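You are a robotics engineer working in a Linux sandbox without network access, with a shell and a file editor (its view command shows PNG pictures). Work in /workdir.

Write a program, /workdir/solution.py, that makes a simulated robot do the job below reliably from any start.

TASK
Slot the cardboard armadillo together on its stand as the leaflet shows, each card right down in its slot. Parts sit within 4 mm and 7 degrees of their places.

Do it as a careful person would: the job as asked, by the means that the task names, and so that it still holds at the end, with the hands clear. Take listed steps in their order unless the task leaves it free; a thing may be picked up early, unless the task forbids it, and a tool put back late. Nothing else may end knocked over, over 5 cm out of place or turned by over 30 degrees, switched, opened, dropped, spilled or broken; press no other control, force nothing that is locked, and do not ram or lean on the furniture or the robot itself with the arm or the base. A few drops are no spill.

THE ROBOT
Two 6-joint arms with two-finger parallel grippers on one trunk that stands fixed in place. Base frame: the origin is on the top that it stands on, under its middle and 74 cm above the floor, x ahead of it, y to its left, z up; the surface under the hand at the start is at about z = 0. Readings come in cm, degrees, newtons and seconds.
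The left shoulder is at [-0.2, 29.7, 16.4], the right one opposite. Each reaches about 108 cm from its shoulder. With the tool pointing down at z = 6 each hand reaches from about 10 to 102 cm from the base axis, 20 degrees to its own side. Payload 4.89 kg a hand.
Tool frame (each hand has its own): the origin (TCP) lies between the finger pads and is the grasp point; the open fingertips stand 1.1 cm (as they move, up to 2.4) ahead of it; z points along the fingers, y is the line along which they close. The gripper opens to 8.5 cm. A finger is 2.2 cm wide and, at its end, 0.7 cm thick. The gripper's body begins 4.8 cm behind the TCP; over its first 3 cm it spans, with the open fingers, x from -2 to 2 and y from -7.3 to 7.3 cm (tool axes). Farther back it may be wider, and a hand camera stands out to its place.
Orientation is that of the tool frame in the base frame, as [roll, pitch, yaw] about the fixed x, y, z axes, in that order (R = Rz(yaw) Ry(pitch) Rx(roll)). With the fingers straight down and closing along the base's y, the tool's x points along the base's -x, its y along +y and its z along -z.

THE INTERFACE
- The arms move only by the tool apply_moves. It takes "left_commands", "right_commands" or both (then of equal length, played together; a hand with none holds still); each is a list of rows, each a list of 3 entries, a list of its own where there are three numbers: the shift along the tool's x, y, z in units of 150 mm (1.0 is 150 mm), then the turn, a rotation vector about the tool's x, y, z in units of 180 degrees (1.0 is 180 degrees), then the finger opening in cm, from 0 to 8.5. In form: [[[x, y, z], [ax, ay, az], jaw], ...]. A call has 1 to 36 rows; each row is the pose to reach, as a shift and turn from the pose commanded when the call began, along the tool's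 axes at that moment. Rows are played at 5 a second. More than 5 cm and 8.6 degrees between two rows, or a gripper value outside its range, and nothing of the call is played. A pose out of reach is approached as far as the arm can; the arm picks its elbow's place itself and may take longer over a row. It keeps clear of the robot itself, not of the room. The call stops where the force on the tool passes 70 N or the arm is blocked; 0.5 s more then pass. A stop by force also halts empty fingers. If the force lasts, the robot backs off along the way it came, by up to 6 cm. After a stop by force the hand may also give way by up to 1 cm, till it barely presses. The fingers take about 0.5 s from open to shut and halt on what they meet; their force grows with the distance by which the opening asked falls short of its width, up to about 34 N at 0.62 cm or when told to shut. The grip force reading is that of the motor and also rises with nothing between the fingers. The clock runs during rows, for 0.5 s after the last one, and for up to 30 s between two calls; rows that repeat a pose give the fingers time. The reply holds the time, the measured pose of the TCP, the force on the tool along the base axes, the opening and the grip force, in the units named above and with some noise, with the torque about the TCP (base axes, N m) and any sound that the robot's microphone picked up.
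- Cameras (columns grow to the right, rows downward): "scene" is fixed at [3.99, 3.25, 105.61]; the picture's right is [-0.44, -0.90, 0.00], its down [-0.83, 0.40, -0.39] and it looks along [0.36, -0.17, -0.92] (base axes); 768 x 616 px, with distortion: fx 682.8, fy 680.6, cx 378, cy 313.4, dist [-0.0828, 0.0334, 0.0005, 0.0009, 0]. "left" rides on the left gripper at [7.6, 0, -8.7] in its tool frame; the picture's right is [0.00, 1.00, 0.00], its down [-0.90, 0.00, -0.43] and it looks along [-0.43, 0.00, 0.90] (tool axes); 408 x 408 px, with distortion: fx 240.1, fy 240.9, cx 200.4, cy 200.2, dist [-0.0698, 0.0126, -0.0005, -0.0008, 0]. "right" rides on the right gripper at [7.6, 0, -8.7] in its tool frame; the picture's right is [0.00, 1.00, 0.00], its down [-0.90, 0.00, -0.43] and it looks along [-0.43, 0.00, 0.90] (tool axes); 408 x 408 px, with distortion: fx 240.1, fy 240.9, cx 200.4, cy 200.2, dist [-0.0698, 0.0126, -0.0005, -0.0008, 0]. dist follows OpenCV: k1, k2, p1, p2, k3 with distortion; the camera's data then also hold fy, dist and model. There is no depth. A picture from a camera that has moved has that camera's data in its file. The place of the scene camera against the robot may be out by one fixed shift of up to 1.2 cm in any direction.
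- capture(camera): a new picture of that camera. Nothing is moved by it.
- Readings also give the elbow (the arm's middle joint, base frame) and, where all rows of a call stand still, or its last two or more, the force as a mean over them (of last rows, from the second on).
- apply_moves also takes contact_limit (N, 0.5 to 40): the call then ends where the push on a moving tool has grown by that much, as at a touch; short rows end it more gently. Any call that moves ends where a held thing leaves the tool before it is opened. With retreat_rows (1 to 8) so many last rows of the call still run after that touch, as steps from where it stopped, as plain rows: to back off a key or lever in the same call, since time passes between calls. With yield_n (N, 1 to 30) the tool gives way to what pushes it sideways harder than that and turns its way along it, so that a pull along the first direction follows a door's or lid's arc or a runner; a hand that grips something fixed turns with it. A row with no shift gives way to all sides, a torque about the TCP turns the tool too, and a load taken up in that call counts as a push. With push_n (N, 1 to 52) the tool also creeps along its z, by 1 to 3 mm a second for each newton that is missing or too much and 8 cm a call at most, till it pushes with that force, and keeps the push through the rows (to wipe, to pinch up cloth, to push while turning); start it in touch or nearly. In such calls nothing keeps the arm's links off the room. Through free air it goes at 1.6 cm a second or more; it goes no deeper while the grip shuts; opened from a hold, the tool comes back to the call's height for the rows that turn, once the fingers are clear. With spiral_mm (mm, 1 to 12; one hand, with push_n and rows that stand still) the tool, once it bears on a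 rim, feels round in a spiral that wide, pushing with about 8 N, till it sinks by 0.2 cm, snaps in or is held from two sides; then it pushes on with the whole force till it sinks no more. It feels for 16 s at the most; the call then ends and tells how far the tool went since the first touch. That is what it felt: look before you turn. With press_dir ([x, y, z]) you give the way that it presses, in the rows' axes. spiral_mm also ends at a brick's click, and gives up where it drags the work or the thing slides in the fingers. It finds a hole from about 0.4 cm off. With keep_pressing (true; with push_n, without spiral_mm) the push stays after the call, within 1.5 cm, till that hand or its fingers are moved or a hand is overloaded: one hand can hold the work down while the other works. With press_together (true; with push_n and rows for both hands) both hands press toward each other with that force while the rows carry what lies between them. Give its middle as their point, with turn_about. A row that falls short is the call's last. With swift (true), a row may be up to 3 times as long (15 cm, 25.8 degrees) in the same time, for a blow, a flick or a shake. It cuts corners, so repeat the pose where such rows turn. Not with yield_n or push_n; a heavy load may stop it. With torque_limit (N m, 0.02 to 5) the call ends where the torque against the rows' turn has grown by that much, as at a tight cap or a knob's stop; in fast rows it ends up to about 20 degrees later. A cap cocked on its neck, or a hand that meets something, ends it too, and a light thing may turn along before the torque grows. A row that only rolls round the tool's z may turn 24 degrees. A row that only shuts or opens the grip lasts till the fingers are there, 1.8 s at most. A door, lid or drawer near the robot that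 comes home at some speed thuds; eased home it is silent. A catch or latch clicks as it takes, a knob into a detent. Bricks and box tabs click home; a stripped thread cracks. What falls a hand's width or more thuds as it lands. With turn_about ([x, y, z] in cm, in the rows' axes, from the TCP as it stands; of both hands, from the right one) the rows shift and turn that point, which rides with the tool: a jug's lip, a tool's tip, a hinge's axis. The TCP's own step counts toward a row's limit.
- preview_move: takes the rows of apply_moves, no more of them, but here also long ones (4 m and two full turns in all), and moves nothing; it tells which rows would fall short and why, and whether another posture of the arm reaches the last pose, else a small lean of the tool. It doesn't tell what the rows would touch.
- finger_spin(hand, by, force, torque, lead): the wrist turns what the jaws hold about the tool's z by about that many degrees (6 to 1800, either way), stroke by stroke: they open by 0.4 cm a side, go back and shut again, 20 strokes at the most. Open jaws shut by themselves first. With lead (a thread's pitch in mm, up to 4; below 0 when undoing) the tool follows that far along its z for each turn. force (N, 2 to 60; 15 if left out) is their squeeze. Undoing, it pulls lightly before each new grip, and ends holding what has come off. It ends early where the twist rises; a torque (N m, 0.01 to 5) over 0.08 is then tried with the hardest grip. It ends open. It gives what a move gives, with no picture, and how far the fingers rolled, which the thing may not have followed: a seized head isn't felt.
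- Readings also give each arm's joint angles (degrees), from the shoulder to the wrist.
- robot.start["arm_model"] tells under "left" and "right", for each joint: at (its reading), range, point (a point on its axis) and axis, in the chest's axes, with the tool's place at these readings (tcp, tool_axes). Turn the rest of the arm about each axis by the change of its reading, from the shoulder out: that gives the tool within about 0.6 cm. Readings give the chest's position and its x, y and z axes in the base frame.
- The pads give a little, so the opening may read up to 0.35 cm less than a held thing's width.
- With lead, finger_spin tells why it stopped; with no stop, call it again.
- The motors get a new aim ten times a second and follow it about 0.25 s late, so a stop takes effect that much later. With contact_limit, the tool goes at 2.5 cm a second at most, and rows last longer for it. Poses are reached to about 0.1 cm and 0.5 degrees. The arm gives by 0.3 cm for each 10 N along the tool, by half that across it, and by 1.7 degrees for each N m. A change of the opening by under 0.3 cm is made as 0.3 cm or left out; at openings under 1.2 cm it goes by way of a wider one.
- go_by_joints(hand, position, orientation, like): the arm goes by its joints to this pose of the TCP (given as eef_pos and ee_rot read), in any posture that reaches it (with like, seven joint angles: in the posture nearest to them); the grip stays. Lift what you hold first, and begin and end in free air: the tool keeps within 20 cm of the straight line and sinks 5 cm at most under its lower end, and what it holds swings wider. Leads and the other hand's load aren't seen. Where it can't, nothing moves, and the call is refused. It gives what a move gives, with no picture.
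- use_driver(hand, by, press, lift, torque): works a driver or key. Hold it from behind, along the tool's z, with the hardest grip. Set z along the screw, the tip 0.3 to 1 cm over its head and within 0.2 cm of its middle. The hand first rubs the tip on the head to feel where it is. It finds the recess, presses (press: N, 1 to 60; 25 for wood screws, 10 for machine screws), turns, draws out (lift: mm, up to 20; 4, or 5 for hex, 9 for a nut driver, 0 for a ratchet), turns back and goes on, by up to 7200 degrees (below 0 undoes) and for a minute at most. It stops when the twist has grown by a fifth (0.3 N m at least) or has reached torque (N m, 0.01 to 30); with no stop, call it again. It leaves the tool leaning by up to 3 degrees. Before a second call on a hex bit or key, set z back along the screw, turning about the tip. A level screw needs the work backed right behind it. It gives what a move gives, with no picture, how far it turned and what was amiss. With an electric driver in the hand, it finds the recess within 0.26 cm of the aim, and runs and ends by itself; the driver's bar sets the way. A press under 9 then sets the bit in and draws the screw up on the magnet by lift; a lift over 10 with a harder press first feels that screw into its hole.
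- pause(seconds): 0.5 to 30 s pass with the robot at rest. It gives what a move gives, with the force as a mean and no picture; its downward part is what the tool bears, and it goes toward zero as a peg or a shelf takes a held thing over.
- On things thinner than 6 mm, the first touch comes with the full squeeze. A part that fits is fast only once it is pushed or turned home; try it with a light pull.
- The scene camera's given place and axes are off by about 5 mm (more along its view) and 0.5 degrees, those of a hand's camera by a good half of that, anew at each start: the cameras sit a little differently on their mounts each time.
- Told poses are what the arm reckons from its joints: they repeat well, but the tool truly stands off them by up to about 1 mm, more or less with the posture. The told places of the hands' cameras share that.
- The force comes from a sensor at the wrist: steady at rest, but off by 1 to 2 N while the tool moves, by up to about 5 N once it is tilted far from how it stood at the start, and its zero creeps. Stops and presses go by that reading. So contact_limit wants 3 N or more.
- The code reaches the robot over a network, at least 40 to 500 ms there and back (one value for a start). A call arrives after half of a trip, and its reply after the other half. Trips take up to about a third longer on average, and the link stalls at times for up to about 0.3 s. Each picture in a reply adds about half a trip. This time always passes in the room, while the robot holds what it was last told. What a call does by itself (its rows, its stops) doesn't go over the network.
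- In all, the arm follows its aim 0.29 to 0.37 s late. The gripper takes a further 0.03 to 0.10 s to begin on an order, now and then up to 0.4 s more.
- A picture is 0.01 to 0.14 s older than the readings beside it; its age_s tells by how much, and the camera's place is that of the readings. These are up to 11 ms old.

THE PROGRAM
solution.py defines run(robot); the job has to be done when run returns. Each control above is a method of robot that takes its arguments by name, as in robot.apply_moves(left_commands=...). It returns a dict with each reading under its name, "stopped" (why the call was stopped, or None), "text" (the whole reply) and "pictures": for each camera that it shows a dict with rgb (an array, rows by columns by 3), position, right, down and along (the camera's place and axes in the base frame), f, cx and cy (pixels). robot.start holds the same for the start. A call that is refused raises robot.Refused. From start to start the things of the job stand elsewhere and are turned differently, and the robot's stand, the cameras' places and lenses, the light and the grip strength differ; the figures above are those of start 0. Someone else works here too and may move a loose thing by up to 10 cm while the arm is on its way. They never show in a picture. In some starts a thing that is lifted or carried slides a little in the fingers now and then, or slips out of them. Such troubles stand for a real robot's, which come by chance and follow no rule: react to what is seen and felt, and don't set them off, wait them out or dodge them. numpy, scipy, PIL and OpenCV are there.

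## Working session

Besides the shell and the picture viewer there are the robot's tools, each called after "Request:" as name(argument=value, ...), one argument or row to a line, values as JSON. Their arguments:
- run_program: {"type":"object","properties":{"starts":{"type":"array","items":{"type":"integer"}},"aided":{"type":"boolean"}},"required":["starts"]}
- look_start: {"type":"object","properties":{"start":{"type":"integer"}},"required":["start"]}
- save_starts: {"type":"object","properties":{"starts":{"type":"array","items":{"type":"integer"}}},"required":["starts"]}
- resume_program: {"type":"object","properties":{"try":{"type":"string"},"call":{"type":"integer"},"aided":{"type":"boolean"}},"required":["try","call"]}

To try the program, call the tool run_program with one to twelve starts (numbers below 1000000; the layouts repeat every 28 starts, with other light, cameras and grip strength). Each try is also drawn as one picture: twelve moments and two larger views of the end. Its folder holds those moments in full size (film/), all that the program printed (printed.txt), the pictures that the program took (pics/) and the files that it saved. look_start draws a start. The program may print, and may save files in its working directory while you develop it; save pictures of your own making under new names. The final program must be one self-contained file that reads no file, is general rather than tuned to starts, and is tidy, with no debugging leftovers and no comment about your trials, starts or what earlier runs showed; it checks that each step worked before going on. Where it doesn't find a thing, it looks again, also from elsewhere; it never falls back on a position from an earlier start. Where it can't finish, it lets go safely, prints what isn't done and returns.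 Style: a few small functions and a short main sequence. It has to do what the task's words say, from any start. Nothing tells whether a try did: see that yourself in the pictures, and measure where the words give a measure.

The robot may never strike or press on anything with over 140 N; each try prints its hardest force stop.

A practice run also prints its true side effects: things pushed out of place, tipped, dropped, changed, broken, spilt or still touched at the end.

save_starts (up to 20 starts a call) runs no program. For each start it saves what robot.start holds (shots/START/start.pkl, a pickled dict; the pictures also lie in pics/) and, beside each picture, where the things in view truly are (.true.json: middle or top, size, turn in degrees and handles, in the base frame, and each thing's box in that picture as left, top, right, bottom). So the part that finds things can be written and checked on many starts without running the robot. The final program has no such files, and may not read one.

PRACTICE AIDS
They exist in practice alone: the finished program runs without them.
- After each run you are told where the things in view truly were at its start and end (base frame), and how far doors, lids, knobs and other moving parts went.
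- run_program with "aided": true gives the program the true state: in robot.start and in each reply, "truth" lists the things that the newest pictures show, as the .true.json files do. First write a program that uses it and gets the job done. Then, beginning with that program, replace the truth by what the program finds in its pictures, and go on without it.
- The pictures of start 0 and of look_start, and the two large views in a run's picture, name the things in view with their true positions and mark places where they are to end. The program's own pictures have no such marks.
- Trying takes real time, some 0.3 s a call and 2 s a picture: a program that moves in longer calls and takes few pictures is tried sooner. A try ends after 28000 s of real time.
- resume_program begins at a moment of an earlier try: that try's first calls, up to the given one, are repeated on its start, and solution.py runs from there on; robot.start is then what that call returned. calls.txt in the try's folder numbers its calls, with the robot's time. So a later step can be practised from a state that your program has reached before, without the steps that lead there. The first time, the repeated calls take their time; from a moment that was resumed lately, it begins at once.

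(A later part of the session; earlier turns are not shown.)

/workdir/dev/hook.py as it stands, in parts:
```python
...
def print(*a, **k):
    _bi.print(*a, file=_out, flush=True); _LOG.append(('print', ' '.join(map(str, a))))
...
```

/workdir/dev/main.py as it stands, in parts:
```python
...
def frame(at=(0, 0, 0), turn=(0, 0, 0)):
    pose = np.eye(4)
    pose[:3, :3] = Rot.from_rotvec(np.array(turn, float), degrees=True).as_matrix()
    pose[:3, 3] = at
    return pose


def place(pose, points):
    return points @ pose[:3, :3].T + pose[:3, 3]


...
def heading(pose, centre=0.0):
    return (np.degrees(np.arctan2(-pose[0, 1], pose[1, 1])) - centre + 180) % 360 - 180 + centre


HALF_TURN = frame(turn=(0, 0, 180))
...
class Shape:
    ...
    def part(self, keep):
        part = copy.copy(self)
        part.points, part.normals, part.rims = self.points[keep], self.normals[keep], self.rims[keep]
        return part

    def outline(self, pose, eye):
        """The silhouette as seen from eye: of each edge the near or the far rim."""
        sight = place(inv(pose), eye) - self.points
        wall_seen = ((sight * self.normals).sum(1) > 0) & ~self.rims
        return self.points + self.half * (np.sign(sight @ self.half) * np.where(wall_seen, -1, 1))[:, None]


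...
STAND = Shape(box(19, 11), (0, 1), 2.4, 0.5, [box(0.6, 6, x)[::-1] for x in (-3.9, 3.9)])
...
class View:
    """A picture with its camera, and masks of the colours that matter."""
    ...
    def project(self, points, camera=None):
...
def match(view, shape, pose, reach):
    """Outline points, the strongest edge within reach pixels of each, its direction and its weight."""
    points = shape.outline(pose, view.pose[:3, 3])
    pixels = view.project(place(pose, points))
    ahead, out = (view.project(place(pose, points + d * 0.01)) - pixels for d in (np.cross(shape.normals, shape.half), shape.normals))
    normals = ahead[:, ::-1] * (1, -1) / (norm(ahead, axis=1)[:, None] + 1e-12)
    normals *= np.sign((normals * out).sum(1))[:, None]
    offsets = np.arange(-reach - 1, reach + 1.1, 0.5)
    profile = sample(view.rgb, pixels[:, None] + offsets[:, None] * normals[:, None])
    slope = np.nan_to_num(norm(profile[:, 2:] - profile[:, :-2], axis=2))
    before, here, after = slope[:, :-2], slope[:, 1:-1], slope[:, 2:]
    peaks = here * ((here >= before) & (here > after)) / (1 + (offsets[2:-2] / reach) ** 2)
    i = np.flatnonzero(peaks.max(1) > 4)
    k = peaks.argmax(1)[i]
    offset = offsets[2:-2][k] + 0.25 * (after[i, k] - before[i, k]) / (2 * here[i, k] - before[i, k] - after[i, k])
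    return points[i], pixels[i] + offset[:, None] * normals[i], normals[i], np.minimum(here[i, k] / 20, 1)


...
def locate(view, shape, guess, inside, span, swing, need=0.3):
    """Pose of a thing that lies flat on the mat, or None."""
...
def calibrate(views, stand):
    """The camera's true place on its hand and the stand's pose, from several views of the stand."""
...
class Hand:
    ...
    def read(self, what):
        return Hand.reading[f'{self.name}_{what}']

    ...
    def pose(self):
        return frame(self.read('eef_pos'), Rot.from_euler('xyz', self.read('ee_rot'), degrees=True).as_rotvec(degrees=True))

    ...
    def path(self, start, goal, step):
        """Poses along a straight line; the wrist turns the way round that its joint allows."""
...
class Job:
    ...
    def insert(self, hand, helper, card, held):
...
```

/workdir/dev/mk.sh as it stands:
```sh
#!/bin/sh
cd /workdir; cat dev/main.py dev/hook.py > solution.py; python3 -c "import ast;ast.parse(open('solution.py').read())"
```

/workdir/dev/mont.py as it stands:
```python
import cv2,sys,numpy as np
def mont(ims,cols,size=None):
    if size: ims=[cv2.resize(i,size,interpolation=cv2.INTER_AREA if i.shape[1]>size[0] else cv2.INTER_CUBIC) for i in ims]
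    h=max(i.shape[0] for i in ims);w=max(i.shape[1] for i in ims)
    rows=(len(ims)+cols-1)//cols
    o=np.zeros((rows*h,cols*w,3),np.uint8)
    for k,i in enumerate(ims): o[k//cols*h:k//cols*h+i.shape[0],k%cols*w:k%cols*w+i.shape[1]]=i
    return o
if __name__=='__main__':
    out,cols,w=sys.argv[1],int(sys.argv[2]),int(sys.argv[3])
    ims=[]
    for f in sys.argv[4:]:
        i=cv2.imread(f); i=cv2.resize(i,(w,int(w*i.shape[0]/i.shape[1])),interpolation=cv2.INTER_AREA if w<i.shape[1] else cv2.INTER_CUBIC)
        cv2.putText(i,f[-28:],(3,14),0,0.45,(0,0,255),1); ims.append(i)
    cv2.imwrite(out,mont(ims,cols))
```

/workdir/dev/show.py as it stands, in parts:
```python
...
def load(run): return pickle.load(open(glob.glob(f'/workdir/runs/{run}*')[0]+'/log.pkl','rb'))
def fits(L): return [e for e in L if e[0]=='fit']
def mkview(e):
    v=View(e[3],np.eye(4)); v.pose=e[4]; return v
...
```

View /workdir/view/a.png

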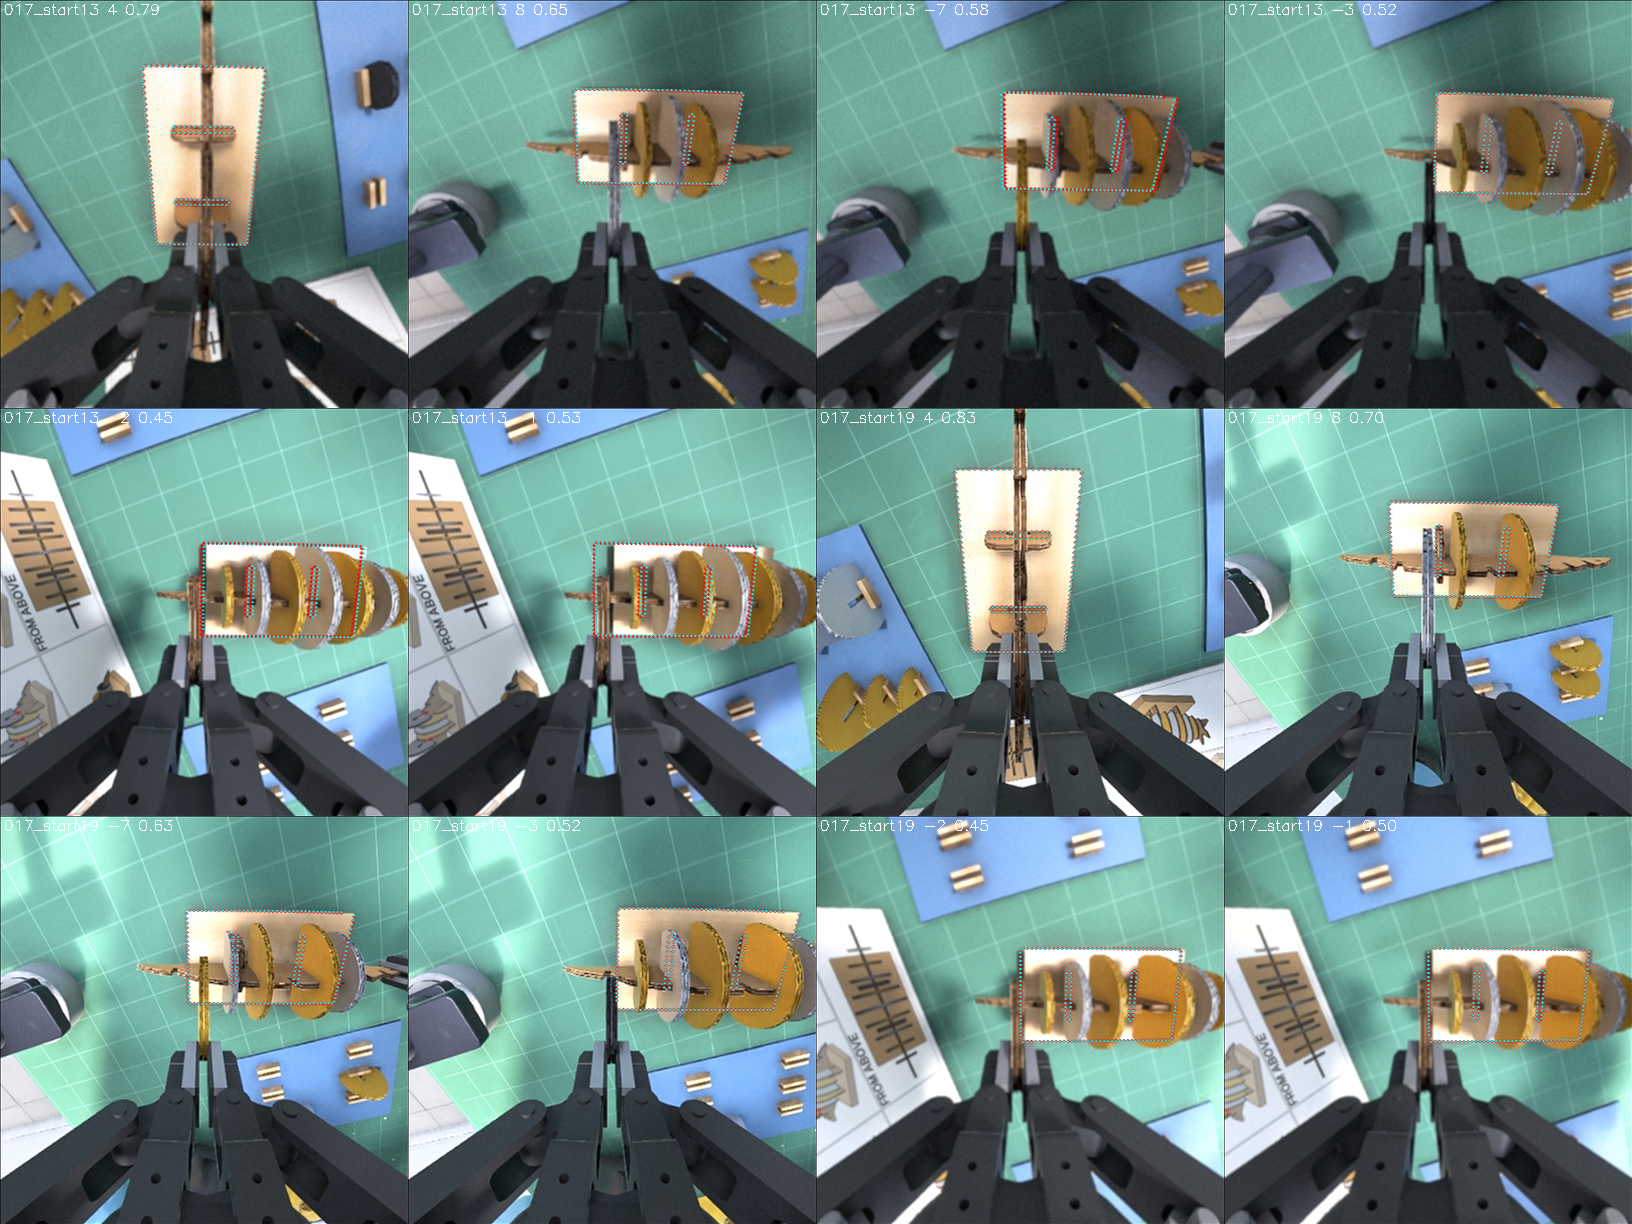

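```bash
cd /workdir && cat > dev/t_cmd.py <<'E'
import sys; sys.path.insert(0,'/workdir/dev')
from show import *
def tool(r,h): return frame(r[h+'_eef_pos'],Rot.from_euler('xyz',r[h+'_ee_rot'],degrees=True).as_rotvec(degrees=True))
R=[]
for d in sorted(glob.glob(f'/workdir/runs/{sys.argv[1]}*')):
    L=pickle.load(open(d+'/log.pkl','rb')); cmd={h:None for h in('left','right')}; prev={}
    k=0
    for e in L:
        if e[0]!='call' or e[1]!='apply_moves': continue
        r=e[3]
        for h in cmd:
            rows=e[2].get(h+'_commands')
            if not rows: continue
            if r['stopped']: cmd[h]=tool(r,h); prev.pop(h,None); continue
            if 'reach' in r['text']: cmd[h]=None
            if cmd[h] is None: continue
            cmd[h]=cmd[h]@frame(np.array(rows[-1][0])*15,np.array(rows[-1][1])*180)
            D=inv(cmd[h])@tool(r,h); err=np.r_[D[:3,3],Rot.from_matrix(D[:3,:3]).as_rotvec(degrees=True)]
            if len(sys.argv)>2 and k<int(sys.argv[2]): k+=1; print(h,e[4][1:3],len(rows),err)
            if e[4][1]=='settle':
                if h in prev: R.append(np.r_[prev[h],err])
                prev[h]=err
            else: prev.pop(h,None)
R=np.array(R); print(len(R),'mean',R.mean(0)[6:],'std',R.std(0)[6:].round(3)*10,'corr',[np.corrcoef(R[:,i],R[:,6+i])[0,1].round(2) for i in range(6)])
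E
python3 dev/t_cmd.py 017;  python3 dev/t_cmd.py 017_start5 45
```

```text
336 mean [-0.   -0.   -0.04  0.02 -0.03  0.  ] std [0.53 0.81 0.92 4.26 2.29 2.56] corr [np.float64(0.8), np.float64(0.89), np.float64(0.87), np.float64(0.89), np.float64(0.65), np.float64(0.7)]
left ['insert', 'fit'] 3 [ 0.   -0.01 -0.    0.1  -0.    0.  ]
left ['insert', 'fit'] 4 [-0.02  0.03 -0.01  0.1  -0.    0.  ]
left ['insert', 'fit'] 5 [-0.01  0.08 -0.01 -0.   -0.   -0.  ]
left ['go_home', 'fit'] 18 [-0.05  0.   -0.09  0.    0.3  -0.  ]
left ['pick', 'fit'] 6 [-0.03 -0.07 -0.07 -0.2   0.3   0.1 ]
left ['pick', 'fit'] 5 [-0.04 -0.04 -0.08 -0.3   0.3   0.16]
left ['pick', 'fit'] 3 [ 0.01 -0.04 -0.06 -0.    0.    0.23]
left ['pick', 'fit'] 3 [ 0.02 -0.04 -0.06 -0.    0.    0.23]
left ['pick', 'fit'] 5 [-0.01 -0.03 -0.05 -0.11  0.1  -0.21]
left ['pick', 'fit'] 6 [-0.07 -0.06 -0.09 -0.2   0.2  -0.15]
left ['inspect', 'fit'] 9 [-0.03 -0.04 -0.09 -0.25  0.18 -0.26]
left ['insert', 'fit'] 19 [ 0.02 -0.03  0.01  0.08  0.02 -0.25]
left ['settle', 'insert'] 4 [-0.06  0.   -0.    0.18  0.    0.09]
left ['settle', 'insert'] 3 [-0.02  0.01 -0.05  0.28 -0.02 -0.07]
left ['settle', 'insert'] 3 [ 0.03  0.03 -0.02  0.38 -0.04 -0.22]
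left ['settle', 'insert'] 3 [-0.02  0.   -0.01  0.18 -0.06  0.02]
left ['insert', 'fit'] 3 [ 0.  0.  0. -0. -0. -0.]
left ['insert', 'fit'] 4 [-0.01 -0.   -0.02  0.    0.    0.  ]
left ['insert', 'fit'] 5 [-0.01 -0.01  0.04  0.    0.    0.  ]
left ['go_home', 'fit'] 18 [0.08 0.02 0.01 0.2  0.2  0.1 ]
left ['pick', 'fit'] 5 [ 0.1  -0.    0.03 -0.    0.2   0.06]
left ['pick', 'fit'] 5 [ 0.11  0.02  0.01 -0.    0.   -0.09]
left ['pick', 'fit'] 3 [ 0.05  0.02 -0.01 -0.01 -0.2  -0.23]
left ['pick', 'fit'] 3 [ 0.05  0.03 -0.02 -0.1  -0.2  -0.14]
left ['pick', 'fit'] 4 [ 0.05  0.02  0.07  0.1   0.   -0.18]
left ['pick', 'fit'] 6 [ 0.05  0.02  0.03  0.1   0.   -0.23]
left ['inspect', 'fit'] 10 [ 0.05  0.01  0.07  0.08  0.25 -0.06]
left ['insert', 'fit'] 10 [ 0.05 -0.01  0.03  0.07 -0.11 -0.18]
left ['settle', 'insert'] 3 [ 0.04 -0.01  0.06  0.07  0.04 -0.18]
left ['insert', 'fit'] 3 [ 0.  0.  0.  0.  0. -0.]
left ['insert', 'fit'] 4 [ 0.03 -0.01  0.01  0.    0.   -0.  ]
left ['insert', 'fit'] 4 [ 0.02 -0.   -0.02  0.    0.   -0.  ]
left ['go_home', 'fit'] 14 [ 0.04  0.03  0.02 -0.    0.2   0.  ]
left ['inspect', 'fit'] 17 [ 0.02 -0.03 -0.   -0.15  0.1  -0.14]
left ['inspect', 'fit'] 17 [ 0.04  0.06  0.09  0.18 -0.    0.01]
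right ['insert', 'fit'] 3 [ 0.  0.  0.  0.  0. -0.]
right ['insert', 'fit'] 4 [ 0.02 -0.01  0.04 -0.   -0.   -0.  ]
right ['insert', 'fit'] 3 [ 0.03  0.01  0.04 -0.    0.    0.1 ]
right ['go_home', 'fit'] 14 [ 0.05 -0.03  0.04  0.1   0.1  -0.1 ]
right ['pick', 'fit'] 6 [ 0.08  0.04  0.06  0.21 -0.01 -0.16]
right ['pick', 'fit'] 4 [ 0.04  0.01  0.02 -0.09 -0.11  0.04]
right ['pick', 'fit'] 3 [0.02 0.06 0.03 0.01 0.19 0.33]
right ['pick', 'fit'] 3 [0.02 0.06 0.02 0.01 0.09 0.33]
right ['pick', 'fit'] 5 [0.05 0.03 0.01 0.11 0.29 0.12]
right ['pick', 'fit'] 5 [ 0.01  0.02  0.02  0.21  0.29 -0.09]
28 mean [ 0.02 -0.02 -0.04  0.18 -0.   -0.06] std [0.3  0.59 0.41 3.22 1.57 2.05] corr [np.float64(0.46), np.float64(0.86), np.float64(0.78), np.float64(0.86), np.float64(0.56), np.float64(0.71)]
```

```bash
cd /workdir && ls runs/016_start7; sed -n '/^def run/,/^# ====/p' runs/016_start7/solution.py | tail -42 | head -60; cat runs/016_start7/out.txt | head -70 | cut -c1-150
```

```text
arm.pkl
calls.txt
film
film.png
pics
printed.txt
solution.py
def run(robot):
    job = Job(robot); h = job.left
    h.move(at_height(h.pose, 35), upright((34, 0, 30), -40))
    rng = np.random.default_rng(0); log = []
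    cmd = np.eye(4)
    def send(rows, tag, **k):
        nonlocal cmd
        Hand.reading = robot.apply_moves(left_commands=[[(np.array(r[:3]) / 15).tolist(), (np.array(r[3:]) / 180).tolist(), 8.5] for r in rows], **k)
        cmd = cmd @ frame(rows[-1][:3], rows[-1][3:]); log.append((tag, cmd, h.pose, h.read('joint angles')))
    def wait(t):
        Hand.reading = robot.pause(seconds=t); log.append(('pause', cmd, h.pose, h.read('joint angles')))
    wait(1)
    for k in range(3):
        send([[0, 0, 2 * i, 0, 0, 0] for i in (1, 2, 2)], 'down')
        wait(0.5); wait(1); wait(2)
    for d in (0.03, 0.03, 0.03, 0.03, -0.03, -0.03, -0.03, -0.03, -0.03, -0.03):
        send([[0, d, 0, 0, 0, 0]] * 2, 'y%.2f' % d); wait(1)
    for k in range(6):
        send([[0, 0, 0.25 * i, 0, 0, 0] for i in (1, 2, 2)], 'slow', contact_limit=6)
    for k in range(4):
        send([[0, 0, 0, 0, 0, 0]] * 2, 'zero')
    import pickle; pickle.dump(log, open('arm.pkl', 'wb'))cat: runs/016_start7/out.txt: No such file or directory
```

```bash
cd /workdir && python3 - <<'E'
import sys; sys.path.insert(0,'/workdir/dev')
from show import *
log=pickle.load(open('runs/016_start7/arm.pkl','rb'))
P0=log[0][2]
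for tag,cmd,P,J in log:
    D=inv(P0@cmd)@P; print(tag,cmd[:3,3],D[:3,3],Rot.from_matrix(D[:3,:3]).as_rotvec(degrees=True))
E
```

```text
pause [0. 0. 0.] [0. 0. 0.] [-0.  0.  0.]
down [0. 0. 4.] [-0.04 -0.    0.01] [-0.  0.  0.]
pause [0. 0. 4.] [-0.06 -0.    0.01] [-0.  0.  0.]
pause [0. 0. 4.] [-0.06 -0.    0.01] [-0.  0.  0.]
pause [0. 0. 4.] [-0.06 -0.    0.01] [-0.  0.  0.]
down [0. 0. 8.] [-0.1  0.  -0. ] [-0.  0.  0.]
pause [0. 0. 8.] [-0.1   0.01 -0.01] [-0.  0.  0.]
pause [0. 0. 8.] [-0.09  0.   -0.01] [-0.  0.  0.]
pause [0. 0. 8.] [-0.09  0.   -0.01] [-0.  0.  0.]
down [ 0.  0. 12.] [-0.1   0.01  0.02] [-0.  0.  0.]
pause [ 0.  0. 12.] [-0.1   0.01  0.01] [-0.  0.  0.]
pause [ 0.  0. 12.] [-0.1   0.01  0.02] [-0.  0.  0.]
pause [ 0.  0. 12.] [-0.1   0.01  0.02] [-0.  0.  0.]
y0.03 [ 0.    0.03 12.  ] [-0.1  -0.02  0.02] [-0.  0.  0.]
pause [ 0.    0.03 12.  ] [-0.1  -0.02  0.02] [-0.  0.  0.]
y0.03 [ 0.    0.06 12.  ] [-0.1  -0.05  0.02] [-0.  0.  0.]
pause [ 0.    0.06 12.  ] [-0.1  -0.05  0.02] [-0.  0.  0.]
y0.03 [ 0.    0.09 12.  ] [-0.1  -0.08  0.02] [-0.  0.  0.]
pause [ 0.    0.09 12.  ] [-0.1  -0.08  0.02] [-0.  0.  0.]
y0.03 [ 0.    0.12 12.  ] [-0.07  0.04  0.01] [-0.  0.  0.]
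pause [ 0.    0.12 12.  ] [-0.07  0.04  0.01] [-0.  0.  0.]
y-0.03 [ 0.    0.09 12.  ] [-0.07  0.07  0.01] [-0.  0.  0.]
pause [ 0.    0.09 12.  ] [-0.07  0.07  0.01] [-0.  0.  0.]
y-0.03 [ 0.    0.06 12.  ] [-0.08  0.   -0.  ] [-0.  0.  0.]
pause [ 0.    0.06 12.  ] [-0.09  0.01 -0.  ] [-0.  0.  0.]
y-0.03 [ 0.    0.03 12.  ] [-0.08  0.03 -0.  ] [-0.  0.  0.]
pause [ 0.    0.03 12.  ] [-0.09  0.04 -0.01] [-0.  0.  0.]
y-0.03 [ 0.  0. 12.] [-0.06 -0.04  0.02] [-0.  0.  0.]
pause [ 0.  0. 12.] [-0.06 -0.04  0.02] [-0.  0.  0.]
y-0.03 [ 0.   -0.03 12.  ] [-0.05  0.    0.02] [-0.  0.  0.]
pause [ 0.   -0.03 12.  ] [-0.05  0.    0.02] [-0.  0.  0.]
y-0.03 [ 0.   -0.06 12.  ] [-0.05  0.03  0.02] [-0.  0.  0.]
pause [ 0.   -0.06 12.  ] [-0.05  0.03  0.02] [-0.  0.  0.]
slow [ 0.   -0.06 12.5 ] [-0.05  0.03  0.01] [-0.  0.  0.]
slow [ 0.   -0.06 13.  ] [-0.08  0.03 -0.04] [-0.  0.  0.]
slow [ 0.   -0.06 13.5 ] [-0.08  0.03 -0.04] [-0.  0.  0.]
slow [ 0.   -0.06 14.  ] [-0.09  0.03  0.01] [-0.  0.  0.]
slow [ 0.   -0.06 14.5 ] [-0.04  0.05  0.  ] [-0.  0.  0.]
slow [ 0.   -0.06 15.  ] [-0.08  0.05 -0.03] [-0.  0.  0.]
zero [ 0.   -0.06 15.  ] [-0.08  0.06 -0.03] [-0.  0.  0.]
zero [ 0.   -0.06 15.  ] [-0.07  0.05 -0.03] [-0.  0.  0.]
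zero [ 0.   -0.06 15.  ] [-0.08  0.06 -0.03] [-0.  0.  0.]
zero [ 0.   -0.06 15.  ] [-0.07  0.05 -0.03] [-0.  0.  0.]
```

```bash
cd /workdir && python3 - <<'E'
import sys; sys.path.insert(0,'/workdir/dev')
from show import *
L=load('017_start5'); F=fits(L)
i=[i for i,e in enumerate(F) if e[2]=='locate' and len(e[5][0])!=len(STAND.points)]
ims=[]
for k in (-1,-2,-3):
    e=F[i[k]]; v=mkview(e); B=e[7][0]
    im=cv2.resize(np.ascontiguousarray(v.pic['rgb'][...,::-1]),None,fx=3,fy=3,interpolation=cv2.INTER_CUBIC)
    hs=[(6,-5.5),(6,0),(-6,0),(-6,-5.5),(0,6)] if k>-3 else [(7,7.2),(7,2.4),(7,-2.4),(-7,7.2),(-7,2.4),(-7,-2.4),(-7,-7.2)]
    for hx,hy in hs:
        for z,col in((0.3,(0,0,255)),(1.8,(0,255,0))):
            P=np.array([(hx+a,hy+b,z) for a in(-1.8,1.8) for b in(-1.1,1.1)])
            for p in v.project(place(B,P)): cv2.circle(im,(int(p[0]*3+1),int(p[1]*3+1)),2,col,-1)
    ims.append(im[100:900,200:1000])
cv2.imwrite('view/a.png',mont(ims[:2],2))
# walls
import pickle
for s in (0,5,13):
    st=load('017_start%d'%s)[0][1]; v=View(st['pictures']['scene'],np.eye(4))
    im=np.ascontiguousarray(v.pic['rgb'][...,::-1])
    for x in range(0,100,10):
        for y in range(-90,100,10):
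            p=v.project(np.array([x,y,0.])); cv2.circle(im,(int(p[0]),int(p[1])),2 if y%30 else 4,(0,0,255) if x%30 else (255,0,0),-1)
    ims.append(im)
cv2.imwrite('view/b.png',mont(ims[3:5],2))
E
```

```text
(no output)
```

View /workdir/view/a.png

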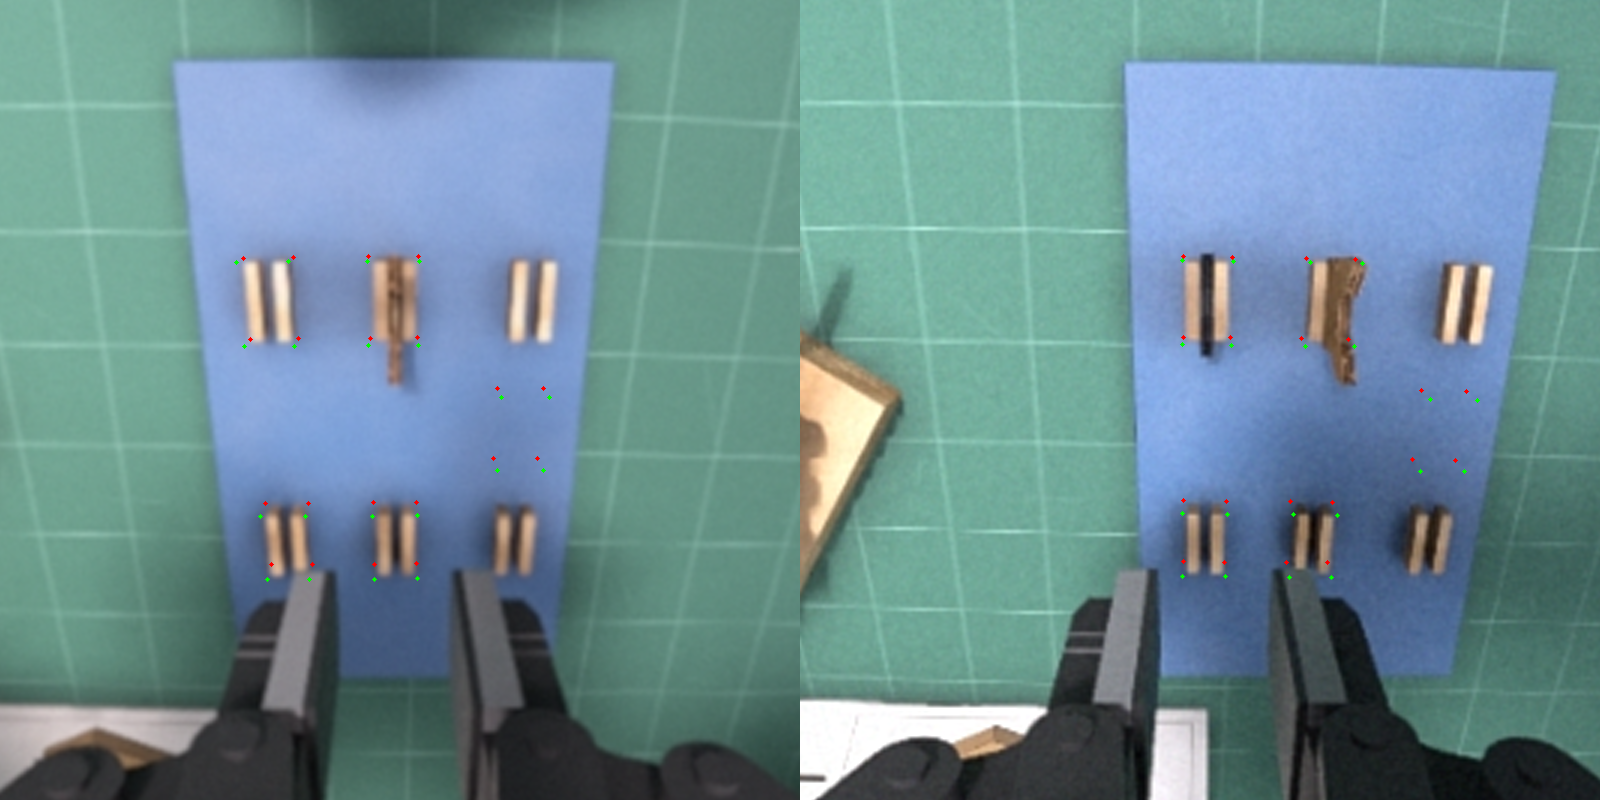

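View /workdir/view/b.png

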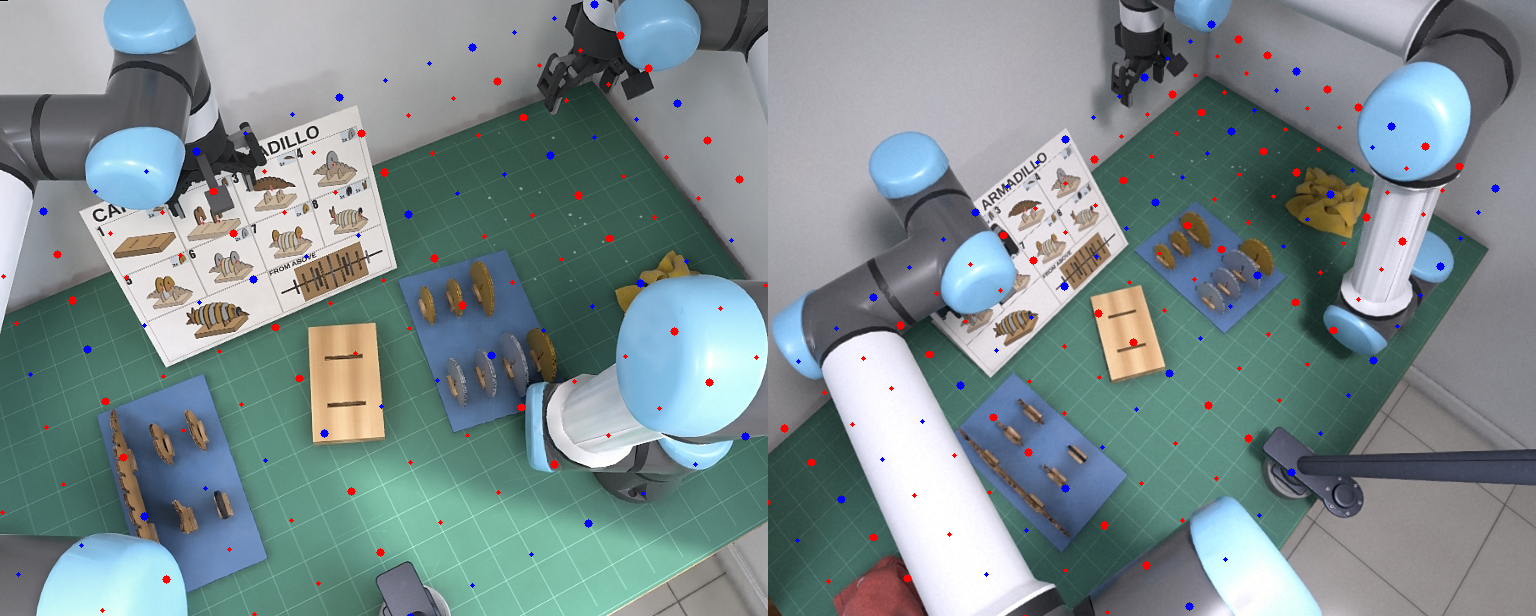

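```bash
cd /workdir && cp dev/main.py dev/main_v1.py && python3 - <<'E'
s=open('dev/main.py').read()
s=s.replace('''    def outline(self, pose, eye):
        """The silhouette as seen from eye: of each edge the near or the far rim."""
        sight = place(inv(pose), eye) - self.points
        wall_seen = ((sight * self.normals).sum(1) > 0) & ~self.rims
        return self.points + self.half * (np.sign(sight @ self.half) * np.where(wall_seen, -1, 1))[:, None]
''','''    def walls(self, pose, eye):
        """At which points the side wall shows from eye."""
        return (((place(inv(pose), eye) - self.points) * self.normals).sum(1) > 0) & ~self.rims

    def outline(self, pose, eye):
        """The silhouette as seen from eye: of each edge the near or the far rim."""
        near = self.half * np.sign(place(inv(pose), eye) @ self.half)
        return self.points + near * np.where(self.walls(pose, eye), -1, 1)[:, None]
''')
s=s.replace('''    points = shape.outline(pose, view.pose[:3, 3])
    pixels = view.project(place(pose, points))
''','''    if shape is STAND:
        shape = shape.part(~shape.walls(pose, view.pose[:3, 3]))
    points = shape.outline(pose, view.pose[:3, 3])
    pixels = view.project(place(pose, points))
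''')
open('dev/main.py','w').write(s)
E
cat > dev/t_st2.py <<'E'
import sys; sys.path.insert(0,'/workdir/dev')
from show import *
import main
main.print=lambda *a: None
for d in sorted(glob.glob(f'/workdir/runs/017*')):
    L=load(d[14:]+'/..'+'/'+d[14:]) if 0 else pickle.load(open(d+'/log.pkl','rb')); F=fits(L)
    st=[t for t in L[0][1]['truth'] if 'stand' in t['name']][0]
    C=[e for e in F if e[2]=='calibrate']; S=F[3][7][0]
    St=frame((*st['centre'][:2],1.2),(0,0,st['yaw']))
    if (inv(St)@S)[0,0]<0: St=St@HALF_TURN
    fl,Sl=calibrate([View(e[3],np.eye(4)) for e in C[:7]],S); fr,Sr=calibrate([View(e[3],np.eye(4)) for e in C[7:14]],Sl)
    f=lambda D:np.r_[D[:2,3],heading(D)]
    H=[e for e in F if e[2]=='locate' and len(e[5][0])==len(STAND.points)][2]
    v=View(H[3],fl); Sh=locate(v,STAND,Sr,'warm',12,30,0.2)
    print(d[14:],'L-true',f(inv(St)@Sl),'R-L',f(inv(Sl)@Sr),'hover-L',f(inv(Sl)@Sh),'oldhover-L',f(inv(Sl)@H[7][0]),fl[:3,3],fr[:3,3])
E
python3 dev/t_st2.py
```

```text
017_start0 L-true [-0.   -0.06 -0.38] R-L [-0.03 -0.02  0.  ] hover-L [ 0.   -0.01 -0.02] oldhover-L [ 0.   -0.24  0.09] [-0.25  0.07 -0.49] [-0.18 -0.09 -0.2 ]
017_start10 L-true [-0.09  0.14 -0.49] R-L [ 0.02 -0.08  0.14] hover-L [ 0.    0.02 -0.01] oldhover-L [-0.    0.01 -0.04] [ 0.26 -0.27 -0.17] [ 0.27  0.19 -0.01]
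017_start13 L-true [-0.03  0.01 -0.04] R-L [0.02 0.   0.  ] hover-L [-0.   -0.03 -0.1 ] oldhover-L [ 0.   -0.15  0.01] [-0.29  0.25  0.04] [ 0.31 -0.13 -0.08]
017_start16 L-true [ 0.06  0.07 -0.23] R-L [-0.05 -0.02  0.15] hover-L [-0.   -0.01  0.03] oldhover-L [-0.   -0.21  0.05] [ 0.02  0.15 -0.19] [ 0.02 -0.02 -0.13]
017_start19 L-true [ 0.01 -0.06  0.26] R-L [-0.05  0.07  0.11] hover-L [-0.01  0.   -0.11] oldhover-L [-0.01 -0.18  0.07] [-0.14  0.03  0.54] [-0.11  0.06  0.02]
017_start21 L-true [-0.07 -0.01  0.43] R-L [ 0.11  0.03 -0.05] hover-L [-0.   -0.01 -0.02] oldhover-L [-0.01  0.25 -0.02] [ 0.12 -0.34  0.3 ] [ 0.19 -0.07  0.69]
017_start3 L-true [ 0.08 -0.01 -0.46] R-L [-0.06  0.04 -0.01] hover-L [ 0.03  0.01 -0.06] oldhover-L [ 0.04 -0.22 -0.02] [ 0.25  0.02 -0.15] [ 0.08 -0.05  0.03]
017_start4 L-true [-0.1  -0.05 -0.37] R-L [ 0.04  0.03 -0.12] hover-L [-0.02 -0.02  0.07] oldhover-L [-0.02  0.24  0.04] [-0.11 -0.16 -0.08] [ 0.13 -0.33 -0.06]
017_start5 L-true [ 0.14 -0.01 -0.41] R-L [ 0.05  0.03 -0.09] hover-L [-0.02 -0.01 -0.08] oldhover-L [-0.02 -0.01 -0.13] [-0.26  0.13  0.14] [0.   0.1  0.47]
017_start7 L-true [ 0.06  0.09 -0.08] R-L [ 0.02 -0.03  0.14] hover-L [ 0.01  0.01 -0.03] oldhover-L [ 0.01 -0.23  0.08] [ 0.16  0.22 -0.51] [-0.1   0.12  0.11]
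```

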